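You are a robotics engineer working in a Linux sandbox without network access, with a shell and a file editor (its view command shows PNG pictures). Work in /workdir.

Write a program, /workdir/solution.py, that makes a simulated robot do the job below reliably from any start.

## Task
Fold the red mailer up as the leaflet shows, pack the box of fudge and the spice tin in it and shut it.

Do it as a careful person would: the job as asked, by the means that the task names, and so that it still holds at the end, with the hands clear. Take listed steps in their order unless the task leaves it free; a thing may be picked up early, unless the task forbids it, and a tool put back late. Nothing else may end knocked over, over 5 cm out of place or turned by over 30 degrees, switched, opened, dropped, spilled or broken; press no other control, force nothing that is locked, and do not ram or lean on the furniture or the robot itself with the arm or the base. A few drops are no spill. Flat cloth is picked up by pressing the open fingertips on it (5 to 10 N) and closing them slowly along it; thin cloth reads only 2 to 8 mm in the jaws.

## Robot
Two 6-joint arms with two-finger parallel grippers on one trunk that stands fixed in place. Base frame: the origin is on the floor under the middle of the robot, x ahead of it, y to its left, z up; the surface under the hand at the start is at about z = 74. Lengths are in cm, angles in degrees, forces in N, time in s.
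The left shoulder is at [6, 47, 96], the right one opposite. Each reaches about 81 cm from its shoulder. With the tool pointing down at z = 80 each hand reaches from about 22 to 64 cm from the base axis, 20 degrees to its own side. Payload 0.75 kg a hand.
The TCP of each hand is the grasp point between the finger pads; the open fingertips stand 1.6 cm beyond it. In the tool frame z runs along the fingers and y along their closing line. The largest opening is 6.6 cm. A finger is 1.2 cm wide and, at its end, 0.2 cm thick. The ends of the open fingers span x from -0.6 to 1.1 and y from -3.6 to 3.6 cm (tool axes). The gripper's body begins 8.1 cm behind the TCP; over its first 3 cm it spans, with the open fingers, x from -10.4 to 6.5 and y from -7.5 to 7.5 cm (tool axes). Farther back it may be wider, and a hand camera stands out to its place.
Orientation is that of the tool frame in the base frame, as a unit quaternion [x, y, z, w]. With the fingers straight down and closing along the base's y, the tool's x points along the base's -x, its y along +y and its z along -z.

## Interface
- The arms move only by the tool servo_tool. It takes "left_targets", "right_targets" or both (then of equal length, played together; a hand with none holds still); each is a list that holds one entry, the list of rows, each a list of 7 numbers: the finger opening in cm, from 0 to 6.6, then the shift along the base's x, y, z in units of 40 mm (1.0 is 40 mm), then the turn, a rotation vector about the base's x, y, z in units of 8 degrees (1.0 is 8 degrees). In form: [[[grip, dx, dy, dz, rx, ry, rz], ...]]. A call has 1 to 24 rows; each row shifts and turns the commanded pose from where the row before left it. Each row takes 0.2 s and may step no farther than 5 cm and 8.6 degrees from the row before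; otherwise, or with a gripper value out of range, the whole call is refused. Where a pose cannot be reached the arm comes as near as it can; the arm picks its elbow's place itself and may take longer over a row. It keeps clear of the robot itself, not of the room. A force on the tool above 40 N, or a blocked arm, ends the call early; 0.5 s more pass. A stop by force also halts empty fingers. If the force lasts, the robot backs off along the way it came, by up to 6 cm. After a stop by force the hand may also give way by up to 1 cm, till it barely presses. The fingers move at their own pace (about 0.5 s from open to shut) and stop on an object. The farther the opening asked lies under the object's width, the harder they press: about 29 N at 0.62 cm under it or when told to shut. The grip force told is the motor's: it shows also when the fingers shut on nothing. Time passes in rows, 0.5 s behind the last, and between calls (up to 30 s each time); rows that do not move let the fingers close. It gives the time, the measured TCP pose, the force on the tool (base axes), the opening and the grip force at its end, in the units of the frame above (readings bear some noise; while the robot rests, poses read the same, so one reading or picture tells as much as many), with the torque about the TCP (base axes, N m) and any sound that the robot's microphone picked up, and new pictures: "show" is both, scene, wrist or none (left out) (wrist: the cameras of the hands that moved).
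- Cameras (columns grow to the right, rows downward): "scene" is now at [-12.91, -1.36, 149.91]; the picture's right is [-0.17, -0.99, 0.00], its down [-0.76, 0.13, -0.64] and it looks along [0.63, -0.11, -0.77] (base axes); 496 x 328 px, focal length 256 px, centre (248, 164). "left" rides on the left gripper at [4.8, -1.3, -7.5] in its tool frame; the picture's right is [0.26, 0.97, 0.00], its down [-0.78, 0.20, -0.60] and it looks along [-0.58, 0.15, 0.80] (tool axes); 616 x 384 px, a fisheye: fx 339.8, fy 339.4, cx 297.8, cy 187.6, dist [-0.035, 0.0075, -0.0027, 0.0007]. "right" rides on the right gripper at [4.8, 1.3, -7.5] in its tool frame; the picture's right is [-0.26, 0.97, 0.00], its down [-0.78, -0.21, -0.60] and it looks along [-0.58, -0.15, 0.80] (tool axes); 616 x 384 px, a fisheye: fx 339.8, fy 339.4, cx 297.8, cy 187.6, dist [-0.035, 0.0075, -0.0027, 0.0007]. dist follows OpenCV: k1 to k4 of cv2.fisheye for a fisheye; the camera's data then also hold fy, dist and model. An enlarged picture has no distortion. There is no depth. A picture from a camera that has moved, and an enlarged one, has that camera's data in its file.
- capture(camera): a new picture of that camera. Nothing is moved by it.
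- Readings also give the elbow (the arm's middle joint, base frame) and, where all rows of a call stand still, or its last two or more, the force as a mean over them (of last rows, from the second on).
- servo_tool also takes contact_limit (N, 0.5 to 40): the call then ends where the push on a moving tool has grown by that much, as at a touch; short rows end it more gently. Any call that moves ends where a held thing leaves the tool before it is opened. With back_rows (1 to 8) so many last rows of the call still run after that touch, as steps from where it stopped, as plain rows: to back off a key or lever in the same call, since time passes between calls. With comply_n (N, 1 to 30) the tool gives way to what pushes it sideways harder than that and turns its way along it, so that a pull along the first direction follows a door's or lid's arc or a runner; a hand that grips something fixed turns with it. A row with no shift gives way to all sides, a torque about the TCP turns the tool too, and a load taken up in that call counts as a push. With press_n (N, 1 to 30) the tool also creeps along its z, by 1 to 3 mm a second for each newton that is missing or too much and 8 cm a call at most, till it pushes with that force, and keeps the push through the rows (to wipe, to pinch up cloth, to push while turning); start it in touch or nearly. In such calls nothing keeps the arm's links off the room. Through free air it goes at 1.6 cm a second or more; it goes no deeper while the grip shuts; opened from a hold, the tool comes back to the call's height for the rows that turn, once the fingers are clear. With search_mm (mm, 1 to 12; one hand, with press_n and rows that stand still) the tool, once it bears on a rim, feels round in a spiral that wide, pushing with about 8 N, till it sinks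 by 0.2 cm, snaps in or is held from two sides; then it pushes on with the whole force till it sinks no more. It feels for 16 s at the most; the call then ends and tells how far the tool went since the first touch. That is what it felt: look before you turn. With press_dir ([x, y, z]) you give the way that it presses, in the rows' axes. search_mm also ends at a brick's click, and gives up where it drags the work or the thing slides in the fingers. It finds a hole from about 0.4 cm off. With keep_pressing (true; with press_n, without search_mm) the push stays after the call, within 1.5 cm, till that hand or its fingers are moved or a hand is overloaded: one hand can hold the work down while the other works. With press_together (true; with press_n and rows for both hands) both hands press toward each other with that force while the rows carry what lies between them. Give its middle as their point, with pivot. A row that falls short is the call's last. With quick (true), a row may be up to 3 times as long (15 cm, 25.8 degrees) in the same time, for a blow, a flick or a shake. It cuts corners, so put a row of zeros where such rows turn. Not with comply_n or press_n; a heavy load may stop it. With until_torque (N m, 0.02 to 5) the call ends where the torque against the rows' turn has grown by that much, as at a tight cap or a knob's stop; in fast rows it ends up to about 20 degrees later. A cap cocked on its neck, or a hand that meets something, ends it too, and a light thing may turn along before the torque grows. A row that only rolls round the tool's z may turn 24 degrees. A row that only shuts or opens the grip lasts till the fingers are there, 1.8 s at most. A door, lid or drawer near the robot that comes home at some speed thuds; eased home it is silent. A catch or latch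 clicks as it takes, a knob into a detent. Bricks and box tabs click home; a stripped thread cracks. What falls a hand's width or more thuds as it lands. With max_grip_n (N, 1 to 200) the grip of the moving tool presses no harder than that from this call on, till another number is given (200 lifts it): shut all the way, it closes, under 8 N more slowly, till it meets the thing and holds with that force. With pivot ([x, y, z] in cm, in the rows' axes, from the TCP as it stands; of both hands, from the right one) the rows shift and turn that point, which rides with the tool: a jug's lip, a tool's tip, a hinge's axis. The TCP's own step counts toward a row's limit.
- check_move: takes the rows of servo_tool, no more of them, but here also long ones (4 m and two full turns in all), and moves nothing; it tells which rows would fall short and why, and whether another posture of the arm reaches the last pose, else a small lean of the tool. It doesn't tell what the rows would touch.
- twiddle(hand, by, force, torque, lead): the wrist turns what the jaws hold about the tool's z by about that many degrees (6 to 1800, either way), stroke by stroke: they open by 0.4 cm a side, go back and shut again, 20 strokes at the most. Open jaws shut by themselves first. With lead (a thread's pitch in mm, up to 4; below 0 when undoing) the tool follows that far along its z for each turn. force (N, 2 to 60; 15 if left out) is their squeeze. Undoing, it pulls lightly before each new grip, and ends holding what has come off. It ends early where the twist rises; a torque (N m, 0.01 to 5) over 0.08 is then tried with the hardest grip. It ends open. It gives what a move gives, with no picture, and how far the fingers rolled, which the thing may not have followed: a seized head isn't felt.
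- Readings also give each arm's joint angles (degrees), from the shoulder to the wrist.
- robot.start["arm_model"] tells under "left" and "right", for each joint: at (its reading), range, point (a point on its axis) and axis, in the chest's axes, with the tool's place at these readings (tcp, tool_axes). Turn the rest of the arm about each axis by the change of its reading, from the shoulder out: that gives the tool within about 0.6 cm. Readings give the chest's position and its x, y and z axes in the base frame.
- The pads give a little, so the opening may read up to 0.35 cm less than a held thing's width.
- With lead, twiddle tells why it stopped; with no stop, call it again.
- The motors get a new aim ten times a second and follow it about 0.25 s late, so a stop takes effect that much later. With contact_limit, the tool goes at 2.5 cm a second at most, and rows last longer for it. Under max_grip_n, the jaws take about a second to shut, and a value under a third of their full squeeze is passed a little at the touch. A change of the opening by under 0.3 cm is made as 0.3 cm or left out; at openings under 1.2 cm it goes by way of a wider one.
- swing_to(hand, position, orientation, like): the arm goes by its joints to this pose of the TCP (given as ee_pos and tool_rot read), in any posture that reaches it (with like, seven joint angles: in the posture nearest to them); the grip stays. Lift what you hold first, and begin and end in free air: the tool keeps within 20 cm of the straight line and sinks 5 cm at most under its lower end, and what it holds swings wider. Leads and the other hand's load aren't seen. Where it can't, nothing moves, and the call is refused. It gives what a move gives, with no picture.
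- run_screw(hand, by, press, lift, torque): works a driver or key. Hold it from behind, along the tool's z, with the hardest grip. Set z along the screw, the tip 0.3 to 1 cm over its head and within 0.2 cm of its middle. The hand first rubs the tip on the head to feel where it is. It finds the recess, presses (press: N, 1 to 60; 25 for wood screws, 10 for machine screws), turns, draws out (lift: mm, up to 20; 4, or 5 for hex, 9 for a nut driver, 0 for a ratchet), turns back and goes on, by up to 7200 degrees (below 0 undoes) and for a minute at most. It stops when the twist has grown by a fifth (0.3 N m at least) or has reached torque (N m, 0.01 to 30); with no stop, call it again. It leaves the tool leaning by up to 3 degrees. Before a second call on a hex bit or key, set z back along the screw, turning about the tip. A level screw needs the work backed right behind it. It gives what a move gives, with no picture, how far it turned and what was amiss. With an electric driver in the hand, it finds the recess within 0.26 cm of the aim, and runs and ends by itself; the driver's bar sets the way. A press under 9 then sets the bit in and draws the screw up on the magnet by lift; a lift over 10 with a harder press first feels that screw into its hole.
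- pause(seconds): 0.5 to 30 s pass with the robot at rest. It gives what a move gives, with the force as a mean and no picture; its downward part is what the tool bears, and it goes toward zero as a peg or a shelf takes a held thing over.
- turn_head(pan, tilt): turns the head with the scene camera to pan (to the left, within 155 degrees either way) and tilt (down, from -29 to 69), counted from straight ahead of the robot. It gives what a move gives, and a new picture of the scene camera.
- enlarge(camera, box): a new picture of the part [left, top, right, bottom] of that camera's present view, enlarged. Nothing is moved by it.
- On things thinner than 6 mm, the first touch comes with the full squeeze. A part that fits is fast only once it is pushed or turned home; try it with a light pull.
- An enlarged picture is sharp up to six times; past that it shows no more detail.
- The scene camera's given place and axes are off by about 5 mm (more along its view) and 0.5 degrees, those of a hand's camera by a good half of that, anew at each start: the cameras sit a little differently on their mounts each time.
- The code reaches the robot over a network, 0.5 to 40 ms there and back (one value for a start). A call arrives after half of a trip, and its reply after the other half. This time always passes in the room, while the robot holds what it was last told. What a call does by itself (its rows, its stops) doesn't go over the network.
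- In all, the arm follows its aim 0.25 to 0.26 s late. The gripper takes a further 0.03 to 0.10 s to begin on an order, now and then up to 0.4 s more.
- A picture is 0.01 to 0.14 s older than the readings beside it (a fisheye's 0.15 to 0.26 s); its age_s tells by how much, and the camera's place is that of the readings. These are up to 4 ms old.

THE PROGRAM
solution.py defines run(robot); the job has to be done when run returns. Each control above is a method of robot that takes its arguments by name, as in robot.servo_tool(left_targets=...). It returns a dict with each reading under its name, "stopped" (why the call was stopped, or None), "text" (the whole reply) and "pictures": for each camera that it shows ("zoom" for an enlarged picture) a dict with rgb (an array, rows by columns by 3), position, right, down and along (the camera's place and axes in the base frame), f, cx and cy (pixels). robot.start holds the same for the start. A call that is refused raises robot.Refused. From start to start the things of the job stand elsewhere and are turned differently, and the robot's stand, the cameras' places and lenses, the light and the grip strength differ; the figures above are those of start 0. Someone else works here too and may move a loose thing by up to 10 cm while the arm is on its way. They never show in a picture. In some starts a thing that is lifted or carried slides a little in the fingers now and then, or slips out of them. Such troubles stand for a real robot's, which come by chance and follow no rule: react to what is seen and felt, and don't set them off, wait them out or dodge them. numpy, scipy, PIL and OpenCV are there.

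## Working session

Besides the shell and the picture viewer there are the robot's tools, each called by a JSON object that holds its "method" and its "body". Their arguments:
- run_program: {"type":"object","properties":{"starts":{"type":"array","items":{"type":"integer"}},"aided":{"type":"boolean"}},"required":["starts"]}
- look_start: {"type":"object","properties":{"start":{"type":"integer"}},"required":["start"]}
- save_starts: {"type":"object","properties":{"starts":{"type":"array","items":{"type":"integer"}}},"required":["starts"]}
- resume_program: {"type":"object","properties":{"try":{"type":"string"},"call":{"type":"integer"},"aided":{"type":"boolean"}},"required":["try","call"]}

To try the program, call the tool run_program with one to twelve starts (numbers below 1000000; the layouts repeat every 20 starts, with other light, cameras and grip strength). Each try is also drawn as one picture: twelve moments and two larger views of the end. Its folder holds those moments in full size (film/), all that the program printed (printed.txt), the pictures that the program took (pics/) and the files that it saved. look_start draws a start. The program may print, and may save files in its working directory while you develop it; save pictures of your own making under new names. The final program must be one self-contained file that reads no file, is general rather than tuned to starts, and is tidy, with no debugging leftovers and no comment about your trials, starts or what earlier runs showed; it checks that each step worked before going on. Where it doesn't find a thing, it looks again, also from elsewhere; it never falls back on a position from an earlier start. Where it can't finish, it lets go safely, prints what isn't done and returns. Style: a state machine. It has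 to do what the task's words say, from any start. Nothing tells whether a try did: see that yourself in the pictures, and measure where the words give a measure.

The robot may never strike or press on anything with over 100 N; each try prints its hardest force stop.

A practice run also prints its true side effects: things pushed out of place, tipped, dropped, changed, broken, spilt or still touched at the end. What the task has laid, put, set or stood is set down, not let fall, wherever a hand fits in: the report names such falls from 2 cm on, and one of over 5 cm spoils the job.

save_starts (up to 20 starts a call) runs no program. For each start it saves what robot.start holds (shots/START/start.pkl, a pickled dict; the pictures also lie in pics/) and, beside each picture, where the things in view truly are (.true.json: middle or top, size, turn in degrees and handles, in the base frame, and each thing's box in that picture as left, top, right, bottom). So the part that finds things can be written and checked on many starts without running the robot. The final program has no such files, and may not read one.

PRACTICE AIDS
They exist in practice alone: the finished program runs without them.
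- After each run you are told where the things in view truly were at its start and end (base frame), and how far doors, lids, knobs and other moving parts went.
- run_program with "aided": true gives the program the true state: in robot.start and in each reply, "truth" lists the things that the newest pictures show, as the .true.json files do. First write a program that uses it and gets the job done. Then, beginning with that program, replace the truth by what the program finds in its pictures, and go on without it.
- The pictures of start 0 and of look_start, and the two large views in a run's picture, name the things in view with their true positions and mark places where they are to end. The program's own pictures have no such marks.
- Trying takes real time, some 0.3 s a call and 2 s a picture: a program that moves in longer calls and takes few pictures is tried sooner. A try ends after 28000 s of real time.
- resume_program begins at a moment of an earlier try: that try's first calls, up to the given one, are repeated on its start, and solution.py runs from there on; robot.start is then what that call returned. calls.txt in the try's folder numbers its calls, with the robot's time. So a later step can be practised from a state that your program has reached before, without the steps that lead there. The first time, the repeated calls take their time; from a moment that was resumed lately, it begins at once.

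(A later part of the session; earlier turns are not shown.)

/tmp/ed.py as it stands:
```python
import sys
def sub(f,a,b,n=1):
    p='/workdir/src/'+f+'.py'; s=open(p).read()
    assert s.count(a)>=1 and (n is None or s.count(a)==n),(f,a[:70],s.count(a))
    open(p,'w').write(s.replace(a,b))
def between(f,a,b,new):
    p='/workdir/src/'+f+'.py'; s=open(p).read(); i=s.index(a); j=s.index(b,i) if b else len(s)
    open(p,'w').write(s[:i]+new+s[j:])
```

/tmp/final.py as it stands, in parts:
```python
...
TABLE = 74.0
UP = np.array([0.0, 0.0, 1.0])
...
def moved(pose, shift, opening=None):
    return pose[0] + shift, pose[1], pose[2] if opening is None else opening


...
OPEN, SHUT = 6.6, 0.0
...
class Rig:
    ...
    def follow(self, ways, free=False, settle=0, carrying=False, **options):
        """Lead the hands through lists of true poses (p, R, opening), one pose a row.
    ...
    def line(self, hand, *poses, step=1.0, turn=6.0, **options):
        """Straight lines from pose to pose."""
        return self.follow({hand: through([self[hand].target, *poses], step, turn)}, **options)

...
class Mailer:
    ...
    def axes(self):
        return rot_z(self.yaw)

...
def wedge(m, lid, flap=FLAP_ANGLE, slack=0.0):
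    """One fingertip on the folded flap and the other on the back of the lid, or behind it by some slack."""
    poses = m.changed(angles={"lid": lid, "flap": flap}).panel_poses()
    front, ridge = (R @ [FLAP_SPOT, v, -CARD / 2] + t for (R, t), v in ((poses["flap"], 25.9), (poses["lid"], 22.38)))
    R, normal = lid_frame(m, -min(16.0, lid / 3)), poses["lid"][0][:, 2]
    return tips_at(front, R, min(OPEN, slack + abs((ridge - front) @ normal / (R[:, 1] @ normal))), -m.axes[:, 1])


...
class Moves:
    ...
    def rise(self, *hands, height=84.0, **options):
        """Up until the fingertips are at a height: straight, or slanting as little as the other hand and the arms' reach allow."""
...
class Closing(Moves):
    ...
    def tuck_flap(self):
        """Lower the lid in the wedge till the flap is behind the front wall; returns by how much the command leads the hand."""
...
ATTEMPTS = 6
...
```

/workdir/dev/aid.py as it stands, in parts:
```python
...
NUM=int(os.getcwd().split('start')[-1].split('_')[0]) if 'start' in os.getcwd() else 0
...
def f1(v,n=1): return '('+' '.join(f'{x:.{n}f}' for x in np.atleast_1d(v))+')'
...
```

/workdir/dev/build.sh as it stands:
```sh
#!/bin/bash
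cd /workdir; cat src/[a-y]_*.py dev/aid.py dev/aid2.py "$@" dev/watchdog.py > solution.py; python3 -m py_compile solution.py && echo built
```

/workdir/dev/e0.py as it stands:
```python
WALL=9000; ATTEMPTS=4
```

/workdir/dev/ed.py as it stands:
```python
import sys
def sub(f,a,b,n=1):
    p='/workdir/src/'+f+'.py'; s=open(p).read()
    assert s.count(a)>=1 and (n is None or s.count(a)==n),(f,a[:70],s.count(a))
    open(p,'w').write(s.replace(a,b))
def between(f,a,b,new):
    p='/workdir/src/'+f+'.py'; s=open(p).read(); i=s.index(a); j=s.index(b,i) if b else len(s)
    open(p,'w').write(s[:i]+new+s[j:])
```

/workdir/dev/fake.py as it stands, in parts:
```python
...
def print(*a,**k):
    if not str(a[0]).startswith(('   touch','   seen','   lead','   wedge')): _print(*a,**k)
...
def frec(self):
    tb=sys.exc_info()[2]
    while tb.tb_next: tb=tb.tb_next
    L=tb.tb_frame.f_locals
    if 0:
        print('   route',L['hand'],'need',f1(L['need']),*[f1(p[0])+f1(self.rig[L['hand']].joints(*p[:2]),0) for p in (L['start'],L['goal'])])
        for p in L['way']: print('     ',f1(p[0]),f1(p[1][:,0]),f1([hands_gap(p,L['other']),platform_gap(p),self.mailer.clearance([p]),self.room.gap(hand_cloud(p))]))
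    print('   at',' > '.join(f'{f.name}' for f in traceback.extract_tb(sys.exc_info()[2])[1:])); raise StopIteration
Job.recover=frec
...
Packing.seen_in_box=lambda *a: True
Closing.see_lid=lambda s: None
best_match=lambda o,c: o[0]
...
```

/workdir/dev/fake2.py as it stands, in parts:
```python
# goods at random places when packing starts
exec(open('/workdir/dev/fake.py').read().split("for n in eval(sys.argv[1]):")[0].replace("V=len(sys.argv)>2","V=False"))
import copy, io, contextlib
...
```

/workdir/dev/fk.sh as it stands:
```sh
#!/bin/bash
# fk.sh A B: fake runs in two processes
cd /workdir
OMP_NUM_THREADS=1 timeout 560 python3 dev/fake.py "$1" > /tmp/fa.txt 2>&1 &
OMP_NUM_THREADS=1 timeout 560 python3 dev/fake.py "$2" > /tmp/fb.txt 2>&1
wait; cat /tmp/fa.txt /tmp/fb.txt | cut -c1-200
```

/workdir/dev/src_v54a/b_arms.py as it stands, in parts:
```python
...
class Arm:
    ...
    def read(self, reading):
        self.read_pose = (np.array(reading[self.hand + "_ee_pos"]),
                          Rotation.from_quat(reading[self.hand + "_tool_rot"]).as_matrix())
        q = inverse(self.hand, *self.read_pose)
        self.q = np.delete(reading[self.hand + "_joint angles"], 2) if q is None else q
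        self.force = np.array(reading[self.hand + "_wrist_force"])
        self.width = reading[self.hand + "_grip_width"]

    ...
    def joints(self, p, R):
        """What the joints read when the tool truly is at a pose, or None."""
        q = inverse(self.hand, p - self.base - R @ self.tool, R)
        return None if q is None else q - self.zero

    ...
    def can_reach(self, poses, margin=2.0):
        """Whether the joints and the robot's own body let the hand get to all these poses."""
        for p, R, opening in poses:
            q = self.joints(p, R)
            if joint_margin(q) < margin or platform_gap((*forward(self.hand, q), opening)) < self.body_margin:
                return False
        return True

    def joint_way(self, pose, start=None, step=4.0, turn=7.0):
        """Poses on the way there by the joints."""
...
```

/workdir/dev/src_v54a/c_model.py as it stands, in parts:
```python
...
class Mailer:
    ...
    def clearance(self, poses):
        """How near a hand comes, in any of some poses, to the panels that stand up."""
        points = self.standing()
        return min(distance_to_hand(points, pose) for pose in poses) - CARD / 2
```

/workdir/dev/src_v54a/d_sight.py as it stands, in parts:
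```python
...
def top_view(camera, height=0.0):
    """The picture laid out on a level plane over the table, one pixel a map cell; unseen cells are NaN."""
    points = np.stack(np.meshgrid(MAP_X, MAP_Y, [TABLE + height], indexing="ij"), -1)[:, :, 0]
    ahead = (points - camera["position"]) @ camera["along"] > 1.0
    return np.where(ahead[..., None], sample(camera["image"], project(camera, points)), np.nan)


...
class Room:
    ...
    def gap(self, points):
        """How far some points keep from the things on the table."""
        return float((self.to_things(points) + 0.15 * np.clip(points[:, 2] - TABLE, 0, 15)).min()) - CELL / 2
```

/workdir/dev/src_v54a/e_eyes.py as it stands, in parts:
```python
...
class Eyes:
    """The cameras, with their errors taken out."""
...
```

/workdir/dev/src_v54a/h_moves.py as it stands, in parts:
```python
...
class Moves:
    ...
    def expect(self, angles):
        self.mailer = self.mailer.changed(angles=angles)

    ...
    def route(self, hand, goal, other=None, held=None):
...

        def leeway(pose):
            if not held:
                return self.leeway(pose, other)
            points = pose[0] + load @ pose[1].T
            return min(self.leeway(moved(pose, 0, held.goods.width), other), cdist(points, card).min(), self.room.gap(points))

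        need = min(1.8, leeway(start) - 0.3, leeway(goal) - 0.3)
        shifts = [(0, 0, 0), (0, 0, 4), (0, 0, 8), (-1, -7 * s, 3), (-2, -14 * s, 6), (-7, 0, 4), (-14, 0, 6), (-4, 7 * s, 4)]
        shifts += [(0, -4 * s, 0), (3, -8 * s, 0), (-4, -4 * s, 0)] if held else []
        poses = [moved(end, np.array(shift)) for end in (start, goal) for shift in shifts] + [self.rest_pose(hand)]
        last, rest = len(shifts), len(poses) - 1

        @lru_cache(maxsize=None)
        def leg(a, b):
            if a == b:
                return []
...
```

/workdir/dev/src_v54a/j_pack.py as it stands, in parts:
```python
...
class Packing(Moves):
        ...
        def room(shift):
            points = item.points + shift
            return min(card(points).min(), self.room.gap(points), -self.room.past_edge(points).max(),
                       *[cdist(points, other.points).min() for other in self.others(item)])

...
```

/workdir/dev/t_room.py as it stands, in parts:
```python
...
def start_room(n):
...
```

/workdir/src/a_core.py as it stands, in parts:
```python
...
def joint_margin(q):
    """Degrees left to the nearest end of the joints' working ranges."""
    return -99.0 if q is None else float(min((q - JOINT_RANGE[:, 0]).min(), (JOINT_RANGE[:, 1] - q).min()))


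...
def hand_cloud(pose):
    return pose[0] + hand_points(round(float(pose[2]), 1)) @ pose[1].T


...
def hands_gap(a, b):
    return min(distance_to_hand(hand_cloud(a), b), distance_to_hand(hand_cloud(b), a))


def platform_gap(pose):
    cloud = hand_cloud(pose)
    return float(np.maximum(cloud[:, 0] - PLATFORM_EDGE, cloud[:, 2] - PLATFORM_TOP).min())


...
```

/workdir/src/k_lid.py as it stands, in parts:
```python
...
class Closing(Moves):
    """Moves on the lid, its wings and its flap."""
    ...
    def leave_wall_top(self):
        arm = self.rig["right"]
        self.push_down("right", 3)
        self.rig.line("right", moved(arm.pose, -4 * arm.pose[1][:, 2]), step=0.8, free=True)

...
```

```bash
cd /workdir && python3 - <<'E'
s=open('dev/fake.py').read()
s=s.replace("Closing.see_lid=lambda s: None","""def fsee(s):
    s.seen=getattr(s,'seen',0)+1; a=(46 if n%2 else 56) if s.seen<3 else 90
    s.expect({'lid':float(a)}); return a
Closing.see_lid=fsee
Eyes.overview=lambda s: cam""")
open('dev/fake.py','w').write(s)
E
dev/fk.sh "range(0,10)" "range(10,20)" >/dev/null; cat /tmp/fa.txt /tmp/fb.txt | grep -v "carry rows" | cut -c1-170 | head -70
```

```text
== layout 0 (36.5 13.0 -60.0)
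   shift box of fudge right 13.0 (46.4 -17.6 75.0) to (48.0 -21.0 75.0) (61.8) for right
   on table t 20 gap 9 plat 9 room -0.9 joint 9  (36.5 13.0 -61.0)
The mailer is folded, packed and shut.
   t 959 calls 422 pics 72 slides 1 cpu 19
== layout 1 (23.5 22.0 -88.0)
   shift spice tin left 13.0 (46.8 4.1 75.0) to (46.0 43.0 75.0) (54.3) for left
   on table t 21 gap 9 plat 9 room -1.6 joint 8  (23.5 22.0 -88.0)
   shift box of fudge right 13.0 (49.4 -10.2 75.0) to (40.0 -1.0 75.0) (83.5) for left
   shift box of fudge left 13.0 (40.0 -1.0 75.0) to (36.0 45.0 75.0) (56.2) for left
The mailer is folded, packed and shut.
   t 1044 calls 471 pics 74 slides 2 cpu 24
== layout 2 (42.0 14.0 -65.0)
   shift box of fudge right 13.0 (36.7 -13.6 75.0) to (32.0 -5.0 75.0) (88.2) for left
   shift box of fudge left 13.0 (32.0 -5.0 75.0) to (44.0 39.0 75.0) (-41.9) for left
   shift spice tin right 38.0 (66.1 -13.9 75.0) to (56.0 -17.0 75.0) (61.0) for right
   transferred t 627 gap 9 plat 9 room 9 joint 17 {'r:spice tin': -0.1} (36.0 6.0 -85.0)
The mailer is folded, packed and shut.
   t 1006 calls 456 pics 72 slides 1 cpu 21
== layout 3 (40.0 19.5 -68.0)
   shift box of fudge left 13.0 (36.0 -2.6 75.0) to (42.0 45.0 75.0) (-63.2) for left
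   on table t 20 gap 8.5 plat 3.6 room -1.0 joint 8  (40.0 19.5 -68.0)
   shift spice tin right 38.0 (60.9 -5.5 75.0) to (38.0 -1.0 75.0) (25.2) for left
   transferred t 82 gap 9 plat 3.4 room 9 joint 16 {'r:spice tin': -0.1} (40.0 19.5 -68.0)
   shift spice tin left 13.0 (38.0 -1.0 75.0) to (52.0 45.0 75.0) (57.5) for left
The mailer is folded, packed and shut.
   t 1060 calls 472 pics 74 slides 2 cpu 22
== layout 4 (23.0 5.5 -100.0)
   shift spice tin right 13.0 (35.0 -18.5 75.0) to (32.0 -25.0 75.0) (100.2) for right
   on table t 19 gap 9 plat 4.3 room -0.5 joint 26  (23.0 5.5 -100.0)
   shift box of fudge right 20.0 (46.7 -13.1 75.0) to (52.0 -17.0 75.0) (63.1) for right
The mailer is folded, packed and shut.
   t 1007 calls 450 pics 74 slides 2 cpu 20
== layout 5 (29.0 9.0 -55.0)
   shift spice tin right 20.0 (54.0 -5.1 75.0) to (54.0 -15.0 75.0) (3.7) for right
   on table t 21 gap 9 plat 9 room -1.0 joint 6  (29.0 9.0 -55.0)
   shift box of fudge right 13.0 (42.2 -18.6 75.0) to (56.0 -25.0 75.0) (-6.3) for right
The mailer is folded, packed and shut.
   t 980 calls 439 pics 72 slides 1 cpu 19
== layout 6 (24.0 14.0 -87.0)
   shift box of fudge left 13.0 (40.4 -4.8 75.0) to (40.0 37.0 75.0) (13.6) for left
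   on table t 20 gap 9 plat 9 room -1.3 joint 5  (24.0 14.0 -87.0)
   shift spice tin right 13.0 (52.3 -6.3 75.0) to (40.0 -1.0 75.0) (23.5) for left
   shift spice tin left 13.0 (40.0 -1.0 75.0) to (52.0 35.0 75.0) (45.4) for left
The mailer is folded, packed and shut.
   t 1010 calls 450 pics 70 slides 1 cpu 20
== layout 7 (36.0 18.0 -80.0)
   shift spice tin right 13.0 (40.7 -13.2 75.0) to (52.0 -17.0 75.0) (-26.9) for right
   on table t 20 gap 9 plat 8.3 room -0.5 joint 27  (36.0 18.0 -80.0)
   drawn right (60.3 -8.1 75.0) (55.3 -8.1 75.0)
   shift box of fudge right 20.0 (55.3 -8.1 75.0) to (28.0 -7.0 75.0) (91.2) for left
   shift box of fudge left 13.0 (28.0 -7.0 75.0) to (46.0 41.0 75.0) (21.5) for left
The mailer is folded, packed and shut.
   t 1048 calls 469 pics 72 slides 1 cpu 21
== layout 8 (28.5 -1.5 -118.0)
   sliding t 30 gap 3.7 plat 1.5 room -3.0 joint 16  (28.5 -1.0 -118.0)
The mailer is folded, packed and shut.
   t 912 calls 402 pics 72 slides 2 cpu 19
== layout 9 (36.0 18.5 -123.0)
   shift box of fudge left 33.0 (41.1 -9.7 75.0) to (60.0 35.0 75.0) (47.5) for left
   on table t 19 gap 9 plat 9 room -1.5 joint 6  (36.0 18.5 -123.0)
   shift spice tin right 13.0 (53.4 -7.6 75.0) to (36.0 -3.0 75.0) (25.7) for left
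   shift spice tin left 13.0 (36.0 -3.0 75.0) to (30.0 43.0 75.0) (50.5) for left
The mailer is folded, packed and shut.
   t 1046 calls 464 pics 72 slides 1 cpu 22
== layout 10 (32.5 23.0 -88.0)
   shift box of fudge right 13.0 (44.4 -1.9 75.0) to (40.0 -1.0 75.0) (83.5) for left
   on table t 19 gap 9 plat 9 room -0.7 joint 12  (32.5 23.0 -88.0)
   shift box of fudge left 13.0 (40.0 -1.0 75.0) to (44.0 45.0 75.0) (-63.0) for left
   shift spice tin right 20.0 (53.8 -3.9 75.0) to (32.0 -5.0 75.0) (118.2) for left
```

```bash
cd /workdir && cat /tmp/fa.txt /tmp/fb.txt | grep -c "folded, packed"; cat /tmp/fa.txt /tmp/fb.txt | grep -e Trouble -e "   at " -e Error -e "flap " -e reopened -e "bent back" -e "wall top" | head; cat > dev/e3.py <<'E'
WALL=9000; ATTEMPTS=5
PICTURES=('flap astride','bent back','reopened')
_lower=Closing.lower_lid; _see=Closing.see_lid; FAULT=[NUM%3]
def _lower2(self):
    if FAULT[0]==2 or globals().get('INJECTED'): return _lower(self)
    globals()['INJECTED']=1; m=self.mailer; self.tuck_flap()
    self.rig.follow({"left":[wedge(m,a) for a in range(64,39,-3)]}); self.note('INJECT')
    self.rig.line('left',moved(wedge(m,40),-1.2*m.axes[:,1]+0.5*UP,OPEN),step=0.4); self.rise('left',height=TABLE+16)
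    self.leave_wall_top(); self.note('INJECTED')
    self.expect({"lid": 85.0, "flap": 92.0, "wing L": 90.0, "wing R": 90.0})
def _see2(self):
    a=_see(self)
    if FAULT[0]==1: FAULT[0]=2; self.expect({'lid':85.0}); return None
    return a
Closing.lower_lid=_lower2; Closing.see_lid=_see2
E
sed -i 's/ATTEMPTS=4/ATTEMPTS=5/' dev/e0.py; dev/build.sh dev/e3.py; python3 dev/final.py /tmp/x.py
```

```text
19
Trouble at 'set the goods aside': found no free way for the left hand.
   at clear_table > make_room > withdraw > travel > route
built
unused global _
final built 2733 lines
```

```bash
cd /workdir && cat /tmp/fa.txt /tmp/fb.txt | grep -B9 -A3 Trouble | cut -c1-170; cat src/j_pack.py
```

```text
   carry rows 60 high 33 max 9.5 edge 13 013479998887776665554433321000
   carry rows 96 high 75 max 9.5 edge 14 013579999888888777777777666663577777777765321000
   carry rows 50 high 20 max 8.0 edge 2 0133333336777777765321000
The mailer is folded, packed and shut.
   t 1038 calls 454 pics 74 slides 2 cpu 28
== layout 12 (40.5 21.0 -155.0)
   shift box of fudge left 13.0 (25.4 -4.3 75.0) to (64.0 39.0 75.0) (-67.9) for left
   on table t 23 gap 6.6 plat 3.7 room -1.2 joint 5  (40.5 21.0 -155.0)
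   carry rows 36 high 0 max 3.5 edge 0 013333333333321000
Trouble at 'set the goods aside': found no free way for the left hand.
   at clear_table > make_room > withdraw > travel > route
   t 41 calls 20 pics 0 slides 0 cpu 7
== layout 13 (31.5 8.5 -51.0)


# --------------------------------------------------------------------------
# Picking the goods up and setting them down
# --------------------------------------------------------------------------
Grasp = namedtuple("Grasp", "hand item pitch")
Load = namedtuple("Load", "hand held home")
PACKING_ROLL = -100.0
RAISED = {hand: moved(pose, [2.0, 20.0 * MIRROR[hand], 8.0]) for hand, pose in ASIDE.items()}
LOOKING_IN = {hand: (np.array([47.0, -25.0 * s, 96.0]), hand_frame([0, 0, 0], [1, 0, 0], [0, -s, 0]), OPEN) for hand, s in MIRROR.items()}


def holding(held, goal, unpitch=0.0):
    """The hand's pose that brings a held item to a goal."""
    R = goal.R @ rot_y(unpitch) @ held.R.T
    return goal.p - R @ held.p, R, SHUT


def from_shoulder(hand, point):
    return np.linalg.norm((point - SHOULDER[hand])[..., :2], axis=-1)


def fingers_on(hand, point, turn):
    """Fingertips on a point, leaning toward the shoulder as far as the distance asks for."""
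    back = toward_shoulder(hand, point)
    lean, camera = np.interp(from_shoulder(hand, point), [58, 63, 67.5, 70, 72.5], [0, 17, 32, 41, 50]), rot_z(turn) @ back
    return tips_at(point, hand_frame(lean * back, np.cross(UP, camera), camera), 1.0)


class Packing(Moves):
    """Moves on the fudge and the tin."""

    def __init__(self, rig):
        super().__init__(rig)
        self.items, self.packed, self.load = {}, set(), None

    def others(self, item):
        return [other for goods, other in self.items.items() if goods is not item.goods]

    def sight(self, goods, near, radius):
        """Look for one of the goods round a point with the scene camera."""
        camera = self.eyes.zoom(np.array([*near[:2], TABLE]), radius + 6)
        item = find_item(camera, goods, disc(near, radius))
        return item and (fit_item(camera, item, [0.8, 0.8, 0, 0, 0, 8]) or item)

    def search(self, wanted):
        """Search the table for some goods with the scene camera, the hands aside, and then with the hands' cameras."""
        for poses, cameras in ((ASIDE, ["scene"]), (RAISED, ["scene", *HANDS]), (LOOKING_IN, HANDS)):
            self.travel(poses)
            for name in cameras:
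                camera = self.eyes.overview() if name == "scene" else self.eyes.hand(name)
                for goods in wanted:
                    item = find_item(camera, goods, self.room.top)
                    item = item and (self.sight(goods, item.p, 5.0) or (item if name in HANDS else None))
                    print("   search", name, goods.name, item and (f1(item.p), f1(item.yaw)))  # dev
                    if item:
                        self.items[goods] = item
                wanted = [goods for goods in wanted if goods not in self.items]
                if not wanted:
                    return
        raise Trouble("did not find the " + " or the ".join(goods.name for goods in wanted))

    def find_goods(self):
        """Search for the goods whose place is unknown or is seen to be bare."""
        view = self.eyes.scene()
        self.items = {goods: item for goods, item in self.items.items()
                      if is_green(sample(view["image"], project(view, (item.points + item.p) / 2))).mean() < 0.6}
        missing = [goods for goods in PACKED if goods not in self.items and goods not in self.packed]
        if missing:
            self.withdraw(*HANDS)
            self.search(missing)

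    def sight_from(self, hand, item, radius):
        """Look for an item with a hand's camera, which also tells the hand's height; the item's turn changes as little as it can."""
        camera = self.eyes.hand(hand)
        seen = fit_item(camera, find_item(camera, item.goods, disc(item.p, radius)) or item, [0.8, 0.8, 0.6, 0, 0, 8])
        if seen is None or np.linalg.norm((seen.p - item.p)[:2]) > 2.0:
            raise Trouble(f"the {item.goods.name} is not where it was")
        self.rig[hand].base[2] += np.clip(item.p[2] - seen.p[2], -0.5, 0.5)
        print("   height corrected by", f1(item.p[2] - seen.p[2], 2))  # dev
        return Item.lying(item.goods, *seen.p[:2], item.yaw + (wrap(seen.yaw - item.yaw, 180) if item.goods is FUDGE else 0))

    def finger_room(self, hand, item, pitch, mailer=None):
        """How far a hand that takes an item keeps from everything else; below 0 where it cannot reach."""
        pose = grasp_at(item, pitch)
        if not self.rig[hand].can_reach([pose, moved(pose, 4 * UP), moved(pose, 9 * UP)], 4):
            return -1.0
        return min([(mailer or self.mailer).clearance([pose, moved(pose, 5 * UP)]) - 1.0, self.room.gap(hand_cloud(pose)) - 0.5]
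                   + [distance_to_hand(other.points, pose) for other in self.others(item)])

    def plan_grasp(self, item, hands=HANDS, pitches=(PITCH, 20.0, 27.0, 33.0, 38.0), mailer=None):
        """The best way to take an item, which is turned to suit it, or None."""
        options = []
        for hand in hands:
            for turn in range(0, 360, 180 if item.goods is FUDGE else 15):
                turned = item.changed(np.array([0, 0, 0, 0, 0, turn]))
                for pitch in pitches:
                    room = self.finger_room(hand, turned, pitch, mailer)
                    if room > 0.3:
                        q = self.rig[hand].joints(*grasp_at(turned, pitch)[:2])
                        merit = min(room, 2.0) + min(joint_margin(q), 30) / 20 - pitch / 7 - abs(q[5] - PACKING_ROLL) / 110
                        options.append((merit, Grasp(hand, turned, pitch)))
                        break
        return max(options, key=lambda option: option[0])[1] if options else None

    def lies_safely(self, item, keep_out, margin):
        """Whether an item would lie well on the table, clear of the other one and of some map cells."""
        points = item.points
        return (self.room.past_edge(points).max() < -2.0 and self.room.gap(points) > 2.5 and keep_out(points).min() > margin
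                and all(cdist(points, other.points).min() > 3.5 for other in self.others(item)))

    def find_spot(self, grasp, taker, pitches, keep_out, margin):
        """The nearest place to set a grasped item down from which the hand `taker` can take it again, or None."""
        hand, item, pitch = grasp
        start = self.rig[hand].joints(*grasp_at(item, pitch)[:2])

        def twist(placed):
            q = self.rig[hand].joints(*grasp_at(placed, pitch)[:2])
            return np.inf if q is None else np.abs(q - start).max()

        spots = np.stack(np.meshgrid(MAP_X[::4], MAP_Y[::4], [TABLE]), -1).reshape(-1, 3)
        spots = spots[(self.room.past_edge(spots) < -4.5) & (from_shoulder(hand, spots) < 60) & (from_shoulder(taker, spots) < 59)]
        for spot in sorted(spots, key=lambda spot: np.linalg.norm(spot - item.p)):
            away = np.degrees(np.arctan2(*(spot - SHOULDER[hand])[1::-1]))
            for placed in sorted((Item.lying(item.goods, *spot[:2], away + turn) for turn in range(-60, 61, 30)), key=twist):
                if self.lies_safely(placed, keep_out, margin) and self.finger_room(hand, placed, pitch) > 1.5 and self.plan_grasp(placed, [taker], pitches):
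                    return placed
        return None

    def holds(self, hand, goods):
        return abs(self.rig[hand].width - goods.width + 0.1) < 0.5

    def pick(self, grasp):
        """Take an item off the table; its place is forgotten until it is set down."""
        hand, item, pitch = grasp
        rig, arm = self.rig, self.rig[hand]
        del self.items[item.goods]
        self.withdraw(OTHER[hand])
        self.come_down({hand: grasp_at(item, pitch)}, above=5.5)
        for radius in (6.0, 1.5, 1.5):
            item = self.sight_from(hand, item, radius)
            off = grasp_at(item, pitch)[0] - arm.pose[0]
            print("   seen", f1(item.p, 2), f1(item.yaw), "off", f1(off, 2))  # dev
            if radius < 2 and abs(off @ item.R[:, 1]) < 0.25:
                break
            rig.line(hand, moved(grasp_at(item, pitch), 2.6 * UP), free=True, settle=1)
        rig.line(hand, moved(grasp_at(item, pitch), 0.5 * UP), step=0.5, free=True)
        self.push_down(hand, 3)
        self.note("on table")
        if arm.tips[2] > TABLE + 1.3:
            raise Trouble(f"a finger came down on the {item.goods.name}")
        for force in (6, 9):
            if arm.tips[2] > TABLE + 0.45:
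                self.push_down(hand, force)
                self.note("pushed on")
        rig.line(hand, moved(arm.pose, 0.25 * UP), free=True)
        rig.follow({hand: [moved(arm.target, 0, SHUT)]}, settle=8, max_grip_n=item.goods.squeeze)
        self.note("gripped")
        if not self.holds(hand, item.goods):
            raise Trouble(f"the fingers missed the {item.goods.name}")
        p, R, _ = arm.pose
        self.load = Load(hand, Item(item.goods, [(item.p - p) @ R[:, 0], 0.0, PAD[2]], R.T @ item.R), item)
        rig.line(hand, moved(arm.target, 1.5 * UP), moved(arm.target, 3.2 * UP), free=True, carrying=True)

    def check_load(self):
        if not self.holds(self.load.hand, self.load.held.goods):
            raise Trouble(f"the {self.load.held.goods.name} slipped out of the fingers")

    def see_load(self):
        """Find how the carried item sits in the fingers, with the hand's camera."""
        hand, held, _ = self.load
        self.check_load()
        seen = fit_item(in_axes(self.eyes.hand(hand), *self.rig[hand].pose[:2]), held, [0.7, 0.1, 0.3, 1.0, 7.0, 1.5])
        print("   in hand", f1(held.p, 2), "->", seen and (f1(seen.p, 2), f1(to_rotvec(held.R.T @ seen.R))))  # dev
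        self.load = self.load._replace(held=seen or held)

    def bear(self, pose):
        """Carry the load to a pose of the hand."""
        hand, held, _ = self.load
        self.rig.follow({hand: self.route(hand, pose, held=held)}, free=True, carrying=True)
        self.check_load()

    def set_down(self, *way):
        """Lower the load along some poses and then till it rests, and let go."""
        hand, arm = self.load.hand, self.rig[self.load.hand]
        if way:
            self.rig.line(hand, *way, step=0.6, carrying=True)
        self.push_down(hand, 3, rows=6 if way else 24)
        self.note("set down")
        self.load = None
        self.open_fingers(hand, min(OPEN, arm.width + 0.6))

    def lay_down(self, spot):
        """Carry the load low over the table and leave it at a spot."""
        hand, pose = self.load.hand, holding(self.load.held, spot)
        self.bear(moved(pose, 3.4 * UP))
        self.set_down(moved(pose, 0.6 * UP))
        self.items[spot.goods] = spot
        self.let_go(hand, OPEN)
        self.note("transferred")

    def put_back(self):
        """Leave what is still carried where it was taken from, or failing that right below the hand."""
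        hand, held, home = self.load
        try:
            self.check_load()
            if self.mailer.clearance([self.rig[hand].pose]) < 3.0:
                self.rise(hand, height=82.0, carrying=True)
            self.lay_down(home)
        except Trouble:
            if self.load and self.holds(hand, held.goods):
                self.set_down()
        self.load = None

    def drawing_way(self, item, step):
        """A hand and its way with the fingertips on an item that is drawn by a step, or None."""
        for inward in (0.0, 0.8, 1.6):
            for hand in sorted(HANDS, key=lambda hand: from_shoulder(hand, item.p)):
                first = item.p + inward * toward_shoulder(hand, item.p) + (item.goods.height / 2 + 0.3) * UP
                for turn in (0, 45, -45, 90, -90):
                    way = [fingers_on(hand, first + f * step, turn) for f in np.linspace(0, 1, 2 + int(np.linalg.norm(step) / 0.5))]
                    keys = [*way[::4], way[-1], moved(way[0], 7 * UP), moved(way[-1], 7 * UP)]
                    if (self.rig[hand].can_reach(keys, 0.5) and self.mailer.clearance(keys) > 1.0
                            and min(self.room.gap(hand_cloud(pose)) for pose in keys) > 0.5):
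                        return hand, way
        return None

    def plan_draw(self, item):
        """A hand and a way that draw an item over free table to where it can be taken, or None."""
        card = Distances(footprint(self.mailer.corners()))

        def room(shift):
            points = item.points + shift
            return min(card(points).min(), self.room.gap(points), -self.room.past_edge(points).max(),
                       *[cdist(points, other.points).min() for other in self.others(item)])

        for length in (5.0, 8.0, 11.0, 14.0):
            for step in sorted((length * rot_z(a)[:, 0] for a in range(0, 360, 20)), key=lambda step: min(from_shoulder(hand, item.p + step) for hand in HANDS)):
                if (all(room(f * step) > min(1.0, room(0.0) - 0.3) for f in (0.25, 0.5, 0.75, 1.0))
                        and self.plan_grasp(Item(item.goods, item.p + 0.8 * step, item.R), pitches=(PITCH, 27.0))):
                    option = self.drawing_way(item, step)
                    if option:
                        return option
        return None

    def draw(self, item, hand, way):
        """Press the fingertips on an item's top, draw it along and look where it has got to."""
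        rig, arm, force = self.rig, self.rig[hand], 0.6 * item.goods.squeeze
        del self.items[item.goods]
        self.withdraw(OTHER[hand])
        self.come_down({hand: way[0]}, above=0.6)
        self.push_down(hand, 3, rows=12)
        self.note("on top")
        if arm.tips[2] > TABLE + item.goods.height / 2:
            rig.follow({hand: [moved(pose, UP * (arm.pose[0] - way[0][0])[2]) for pose in way]}, settle=2, press_n=force, press_dir=[0.0, 0.0, -1.0])
        self.note("drawn")
        self.withdraw(hand)
        self.search([item.goods])

    def move_box_from(self, item):
        """Take the box to the planned place that is farthest from an item."""
        stage = max(("pack left", "pack right"), key=lambda stage: np.linalg.norm(self.plan.places[stage].at(0, 0) - item.p))
        if self.mailer.angles["inner L"] < 80 or apart(self.mailer, self.plan.places[stage]) < 2.0:
            raise Trouble(f"the {item.goods.name} is out of reach")
        self.withdraw(*HANDS)
        self.move_box(stage)
        self.look(slack=1.5)

    def shift(self, item, keep_out):
        """One step toward having an item clear of some map cells and easy to take.

        It goes straight there or by way of the other hand; what cannot be taken is drawn, or the box is moved out of the way.
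        """
        grasps = sorted(filter(None, (self.plan_grasp(item, [hand]) for hand in HANDS)), key=lambda grasp: grasp.pitch)
        card = Distances(footprint(self.mailer.corners()))
        options = [(grasp, grasp.hand, [PITCH], keep_out, 3.0) for grasp in grasps]
        options += [(grasp, OTHER[grasp.hand], [PITCH, 20.0], card, margin) for margin in (1.2, -np.inf) for grasp in grasps]
        for grasp, *wish in options:
            spot = self.find_spot(grasp, *wish)
            if spot:
                print("   shift", item.goods.name, grasp.hand, grasp.pitch, f1(item.p), "to", f1(spot.p), f1(spot.yaw), "for", wish[0])  # dev
                self.pick(grasp)
                self.lay_down(spot)
                return
        option = self.plan_draw(item)
        if option:
            self.draw(item, *option)
        else:
            self.move_box_from(item)

    def box_for(self, hand):
        """The box as it has to lie for a hand to pack it."""
        goal = self.plan.places["pack " + hand]
        return self.mailer if self.plan.suits("pack " + hand, self.mailer) else Mailer(goal.x, goal.y, goal.yaw, self.mailer.angles)

    def packing_grasp(self, item):
        """A way to take an item for packing, if possible without moving the box; or None."""
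        hands = sorted(HANDS, key=lambda hand: apart(self.box_for(hand), self.mailer))
        return next(filter(None, (self.plan_grasp(item, [hand], (PITCH, 20.0), self.box_for(hand)) for hand in hands)), None)

    def pack(self, grasp):
        """Take an item, lift it over the side wall and set it down in the box."""
        hand, goods = grasp.hand, grasp.item.goods
        rig, arm, (U, V, _) = self.rig, self.rig[hand], self.mailer.axes.T
        self.pick(grasp)
        self.see_load()
        unpitch = next((a for a in (0, 5, 10, 15, 20, 25) for pose in [holding(self.load.held, packed(self.mailer, goods), a)]
                        if arm.can_reach([pose, moved(pose, 7 * UP)]) and pose[1][:, 2] @ V < sind(19)), 0)

        def over(back, height, u=PACKED[goods][0]):
            return moved(holding(self.load.held, packed(self.mailer, goods, back), unpitch), height * UP + (u - PACKED[goods][0]) * U)

        low, high = over(2.0, 3.0, 18 * MIRROR[hand]), over(2.0, 7.3, 16 * MIRROR[hand])
        self.bear(low if arm.can_reach([low]) else high)
        rig.line(hand, high, over(2.0, 7.3), step=2.0, free=True, carrying=True)
        self.look(hand, loose={"lid": 4, "back": 1.5})
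        self.see_load()
        self.set_down(over(0.0, 7.3), over(0.0, 0.3))
        rig.line(hand, moved(arm.pose, -2.8 * arm.pose[1][:, 2]), free=True)
        self.note("let go")
        if goods is TIN:
            self.draw_tin(hand, -1.5 * U)
        rig.line(hand, moved(arm.pose, 1.5 * UP), moved(arm.pose, 6.0 * UP - 0.5 * V), free=True)
        self.note("packed")

    def draw_tin(self, hand, step):
        """From just over the packed tin: draw it up to the fudge with shut fingertips, out of the way of the lid's wing."""
        rig, arm = self.rig, self.rig[hand]
        over = tips_at(self.mailer.at(*PACKED[TIN][:2], CARD + TIN.height + 0.7), arm.pose[1])
        rig.line(hand, over, settle=3, free=True)
        self.push_down(hand, 3)
        self.note("on tin")
        rig.follow({hand: through([arm.pose, moved(arm.pose, step)], 0.3)}, settle=2, press_n=6, press_dir=[0.0, 0.0, -1.0])
        self.note("tin drawn")

    def seen_in_box(self, goods):
        """Whether something pale lies on an item's half of the red floor."""
        m, side = self.mailer, np.sign(PACKED[goods][0])
        camera = self.eyes.zoom(m.at(0, 0, 3), 12)
        rgb = sample(camera["image"], project(camera, [[m.at(side * u, v, 2.2) for u in np.arange(0.8, 7, 0.4)] for v in np.arange(-1.5, 4.5, 0.4)]))
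        print("   pale", f1(np.mean(rgb[..., 1] > 0.52 * rgb[..., 0]), 2))  # dev
        return np.mean(rgb[..., 1] > 0.52 * rgb[..., 0]) > 0.2
```

```bash
cd /workdir && cat > /tmp/dbg.py <<'E'
s=open('/workdir/dev/fake.py').read()
s=s.replace("""    if 0:
        print('   route',L['hand'],'need',f1(L['need']),*[f1(p[0])+f1(self.rig[L['hand']].joints(*p[:2]),0) for p in (L['start'],L['goal'])])
        for p in L['way']: print('     ',f1(p[0]),f1(p[1][:,0]),f1([hands_gap(p,L['other']),platform_gap(p),self.mailer.clearance([p]),self.room.gap(hand_cloud(p))]))""","""    if 1:
        arm=self.rig[L['hand']]
        print('   route',L['hand'],'need',f1(L['need']),'floor',L['floor'],*[f1(p[0])+f1(self.rig[L['hand']].joints(*p[:2]),0) for p in (L['start'],L['goal'])])
        for k,p in enumerate(L['poses']): print('  pose',k,f1(p[0]),arm.can_reach([p]),f1(L['leeway'](p)), L['leg'](0,k) is not None)
        for p in arm.joint_way(L['goal'],L['start']): print('     ',f1(p[0]),f1(p[1][:,0]),f1([hands_gap(p,L['other']),platform_gap(p),self.mailer.clearance([p]),self.room.gap(hand_cloud(p)),joint_margin(arm.joints(*L['aloft'](p)[:2]))]))""")
exec(s)
E
python3 /tmp/dbg.py "[12]" | cut -c1-200; sed -n 188,229p src/d_sight.py
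```

```text
== layout 12 (40.5 21.0 -155.0)
   shift box of fudge left 13.0 (25.4 -4.3 75.0) to (64.0 39.0 75.0) (-67.9) for left
   on table t 23 gap 6.6 plat 3.7 room -1.2 joint 5  (40.5 21.0 -155.0)
   carry rows 36 high 0 max 3.5 edge 0 013333333333321000
Trouble at 'set the goods aside': found no free way for the left hand.
   route left need (1.8) floor 83.50000000000003 (63.9 39.4 85.5)(4 50 51 12 74 113) (31.0 32.0 95.0)(31 -9 121 -0 67 121)
  pose 0 (63.9 39.4 85.5) True (4.1) True
  pose 1 (63.9 39.4 89.5) True (4.1) True
  pose 2 (63.9 39.4 93.5) True (4.1) True
  pose 3 (62.9 46.4 88.5) True (0.4) False
  pose 4 (61.9 53.4 91.5) True (-0.9) False
  pose 5 (56.9 39.4 89.5) True (-0.8) False
  pose 6 (49.9 39.4 91.5) True (-0.8) False
  pose 7 (59.9 32.4 89.5) True (3.6) True
  pose 8 (31.0 32.0 95.0) True (4.1) False
  pose 9 (31.0 32.0 99.0) True (4.1) False
  pose 10 (31.0 32.0 103.0) True (4.1) False
  pose 11 (30.0 39.0 98.0) True (3.0) False
  pose 12 (29.0 46.0 101.0) True (5.2) False
  pose 13 (24.0 32.0 99.0) True (9.6) False
  pose 14 (17.0 32.0 101.0) True (16.1) False
  pose 15 (27.0 25.0 99.0) True (11.1) False
  pose 16 (31.0 32.0 95.0) True (4.1) False
      (61.5 37.2 87.5) (0.3 -0.9 0.2) (54.2 36.0 935.7 2.5 21.9)
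      (58.8 35.3 89.3) (0.3 -0.9 0.2) (51.3 33.5 938.3 1.3 27.8)
      (55.9 33.7 90.9) (0.3 -0.9 0.2) (48.4 30.7 941.3 0.9 33.6)
      (52.7 32.4 92.2) (0.2 -1.0 0.1) (45.7 27.6 944.5 -0.5 39.5)
      (49.2 31.5 93.4) (0.2 -1.0 0.1) (43.3 24.3 947.9 -0.8 45.3)
      (45.7 30.9 94.3) (0.2 -1.0 0.1) (41.5 20.8 951.5 -0.8 50.3)
      (42.0 30.6 94.9) (0.1 -1.0 0.1) (40.4 19.1 955.2 -0.8 49.5)
      (38.3 30.7 95.2) (0.1 -1.0 0.0) (39.9 15.5 958.9 0.0 48.7)
      (34.6 31.2 95.3) (0.0 -1.0 0.0) (40.3 13.2 962.6 3.5 47.9)
      (31.0 32.0 95.0) (0.0 -1.0 0.0) (41.0 10.3 966.3 4.1 47.0)
   at clear_table > make_room > withdraw > travel > route
   t 41 calls 20 pics 0 slides 0 cpu 7


def footprint(outlines):
    """The map cells below some outlines."""
    cells = np.zeros((len(MAP_X), len(MAP_Y)), np.uint8)
    for outline in outlines:
        cv2.fillPoly(cells, [np.round((np.asarray(outline)[:, 1::-1] - [MAP_Y[0], MAP_X[0]]) / CELL).astype(np.int32)], 1)
    return cells


class Distances:
    """How far places lie outside some map cells; below 0 inside them."""

    def __init__(self, cells):
        outside, inside = (cv2.distanceTransform(np.pad(part.astype(np.uint8), 1, constant_values=edge), cv2.DIST_L2, 5)[1:-1, 1:-1]
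                           for part, edge in ((cells == 0, 1), (cells > 0, 0)))
        self.values = CELL * np.minimum(outside - inside, 200)

    def __call__(self, points):
        cells = np.round((np.asarray(points)[..., :2] - [MAP_X[0], MAP_Y[0]]) / CELL).astype(int)
        return self.values[tuple(np.moveaxis(np.clip(cells, 0, np.array(self.values.shape) - 1), -1, 0))]


class Room:
    """The table top, and the things on it that must be left alone."""

    def __init__(self, camera, blank, items=()):
        view, below = top_view(camera), footprint(blank.corners())
        own = grown(below, 1.0) | grown(footprint([item.corners for item in items]), 2.5)
        green = is_green(view)
        bare = cv2.morphologyEx((green & is_even(view)).astype(np.uint8), cv2.MORPH_OPEN, np.ones((5, 5), np.uint8))
        labels = cv2.connectedComponents(bare | grown(own, 2.0), connectivity=4)[1]
        table = (grown(bare * (labels == np.bincount(labels[below > 0]).argmax()), 1.0) > 0) & green | (below > 0) & is_red(view)
        self.past_edge = Distances(cv2.fillConvexPoly(np.zeros_like(below), cv2.convexHull(cv2.findNonZero(table.astype(np.uint8))), 1))
        other = ~green & (own == 0)
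        things = other & ((self.past_edge.values < -1.0) | (view.max(-1) > 95) & (MAP_X[:, None] > 50))
        self.to_things = Distances(grown(cv2.morphologyEx(things.astype(np.uint8), cv2.MORPH_OPEN, np.ones((7, 7), np.uint8)), 1.0) & other)
        self.top = (self.past_edge.values < 0) & (MAP_X[:, None] < 76)

    def gap(self, points):
        """How far some points keep from the things on the table."""
        return float((self.to_things(points) + 0.15 * np.clip(points[:, 2] - TABLE, 0, 15)).min()) - CELL / 2
```

```bash
cd /workdir && cat > /tmp/dbg2.py <<'E'
exec(open('/workdir/dev/t_room.py').read().split("if __name__")[0])
S,cam,m,items,room=start_room(12)
v=np.nan_to_num(top_view(cam)).clip(0,255).astype(np.uint8)[...,::-1].copy()
v2=v.copy(); v2[room.to_things.values<=0]=(255,0,255)
im=np.hstack([v[::-1,::-1],v2[::-1,::-1]]); cv2.imwrite('/tmp/m.png',cv2.resize(im,None,fx=1.6,fy=1.6)); print(im.shape)
E
python3 /tmp/dbg2.py; sed -n 1,20p dev/t_room.py
```

```text
(160, 500, 3)
exec(open('/workdir/dev/off.py').read())
import time
def things(n,c='scene'):
    return {t['name']:t for t in json.load(open(f'/workdir/shots/{n}/pics/000_{c}.true.json'))['things']}
def start_room(n):
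    S=pickle.load(open(f'/workdir/shots/{n}/start.pkl','rb')); T=things(n)|things(n,'right')
    cam=smoothed(S['pictures']['scene']); m=find_mailer(cam,Mailer(35,10,-90),180); g=table_gains(cam,m); cam=smoothed(S['pictures']['scene'],g)
    items=[Item.lying(G,*T[G.name]['centre'][:2],T[G.name]['yaw']) for G in (FUDGE,TIN)]
    # paint the hands out
    hand=cv2.dilate((is_hand(cam['image'])).astype(np.uint8),np.ones((5,5),np.uint8)); rows=project(cam,np.array([40,0,74.]))[1]; hand[int(rows):]=0
    from scipy.ndimage import distance_transform_edt
    idx=distance_transform_edt(hand,return_indices=True)[1]; cam['image']=cam['image'][idx[0],idx[1]]
    return S,cam,m,items,Room(cam,m,items)
def draw(cam,room,k=1.6):
    v=np.nan_to_num(top_view(cam)).clip(0,255).astype(np.uint8)[...,::-1].copy(); v[room.past_edge.values>0]//=3; v[room.to_things.values<=0]=(255,0,255)
    return cv2.resize(v[::-1,::-1],None,fx=k,fy=k,interpolation=cv2.INTER_NEAREST)
if __name__=='__main__':
    tiles=[]
    for n in range(20):
        S,cam,m,items,room=start_room(n); t=things(n)['red mailer']; print(n,np.round([m.x-t['centre'][0],m.y-t['centre'][1],m.yaw-t['yaw']],1),end='; ')
```

View /tmp/m.png

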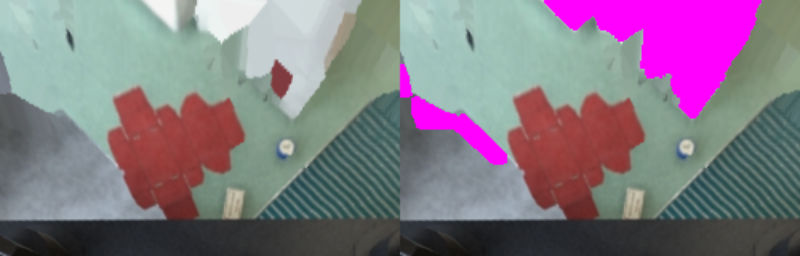

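```bash
cd /workdir && python3 - <<'E'
exec(open('/workdir/dev/ed.py').read())
sub('h_moves','(-14, 0, 6), (-4, 7 * s, 4)]','(-14, 0, 6), (-4, 7 * s, 4), (-6, 18 * s, 6)]')
E
python3 dev/fake.py "[12]" | grep -v carry | cut -c1-150; dev/build.sh dev/e3.py; rm -rf dev/src_v54; cp -r src dev/src_v54
```

```text
== layout 12 (40.5 21.0 -155.0)
   shift box of fudge left 13.0 (25.4 -4.3 75.0) to (64.0 39.0 75.0) (-67.9) for left
   on table t 23 gap 6.6 plat 3.7 room -1.2 joint 5  (40.5 21.0 -155.0)
Trouble at 'pack the fudge and the tin': found no free way for the left hand.
   at pack_goods > pack > bear > route
   t 605 calls 271 pics 42 slides 2 cpu 26
built
```

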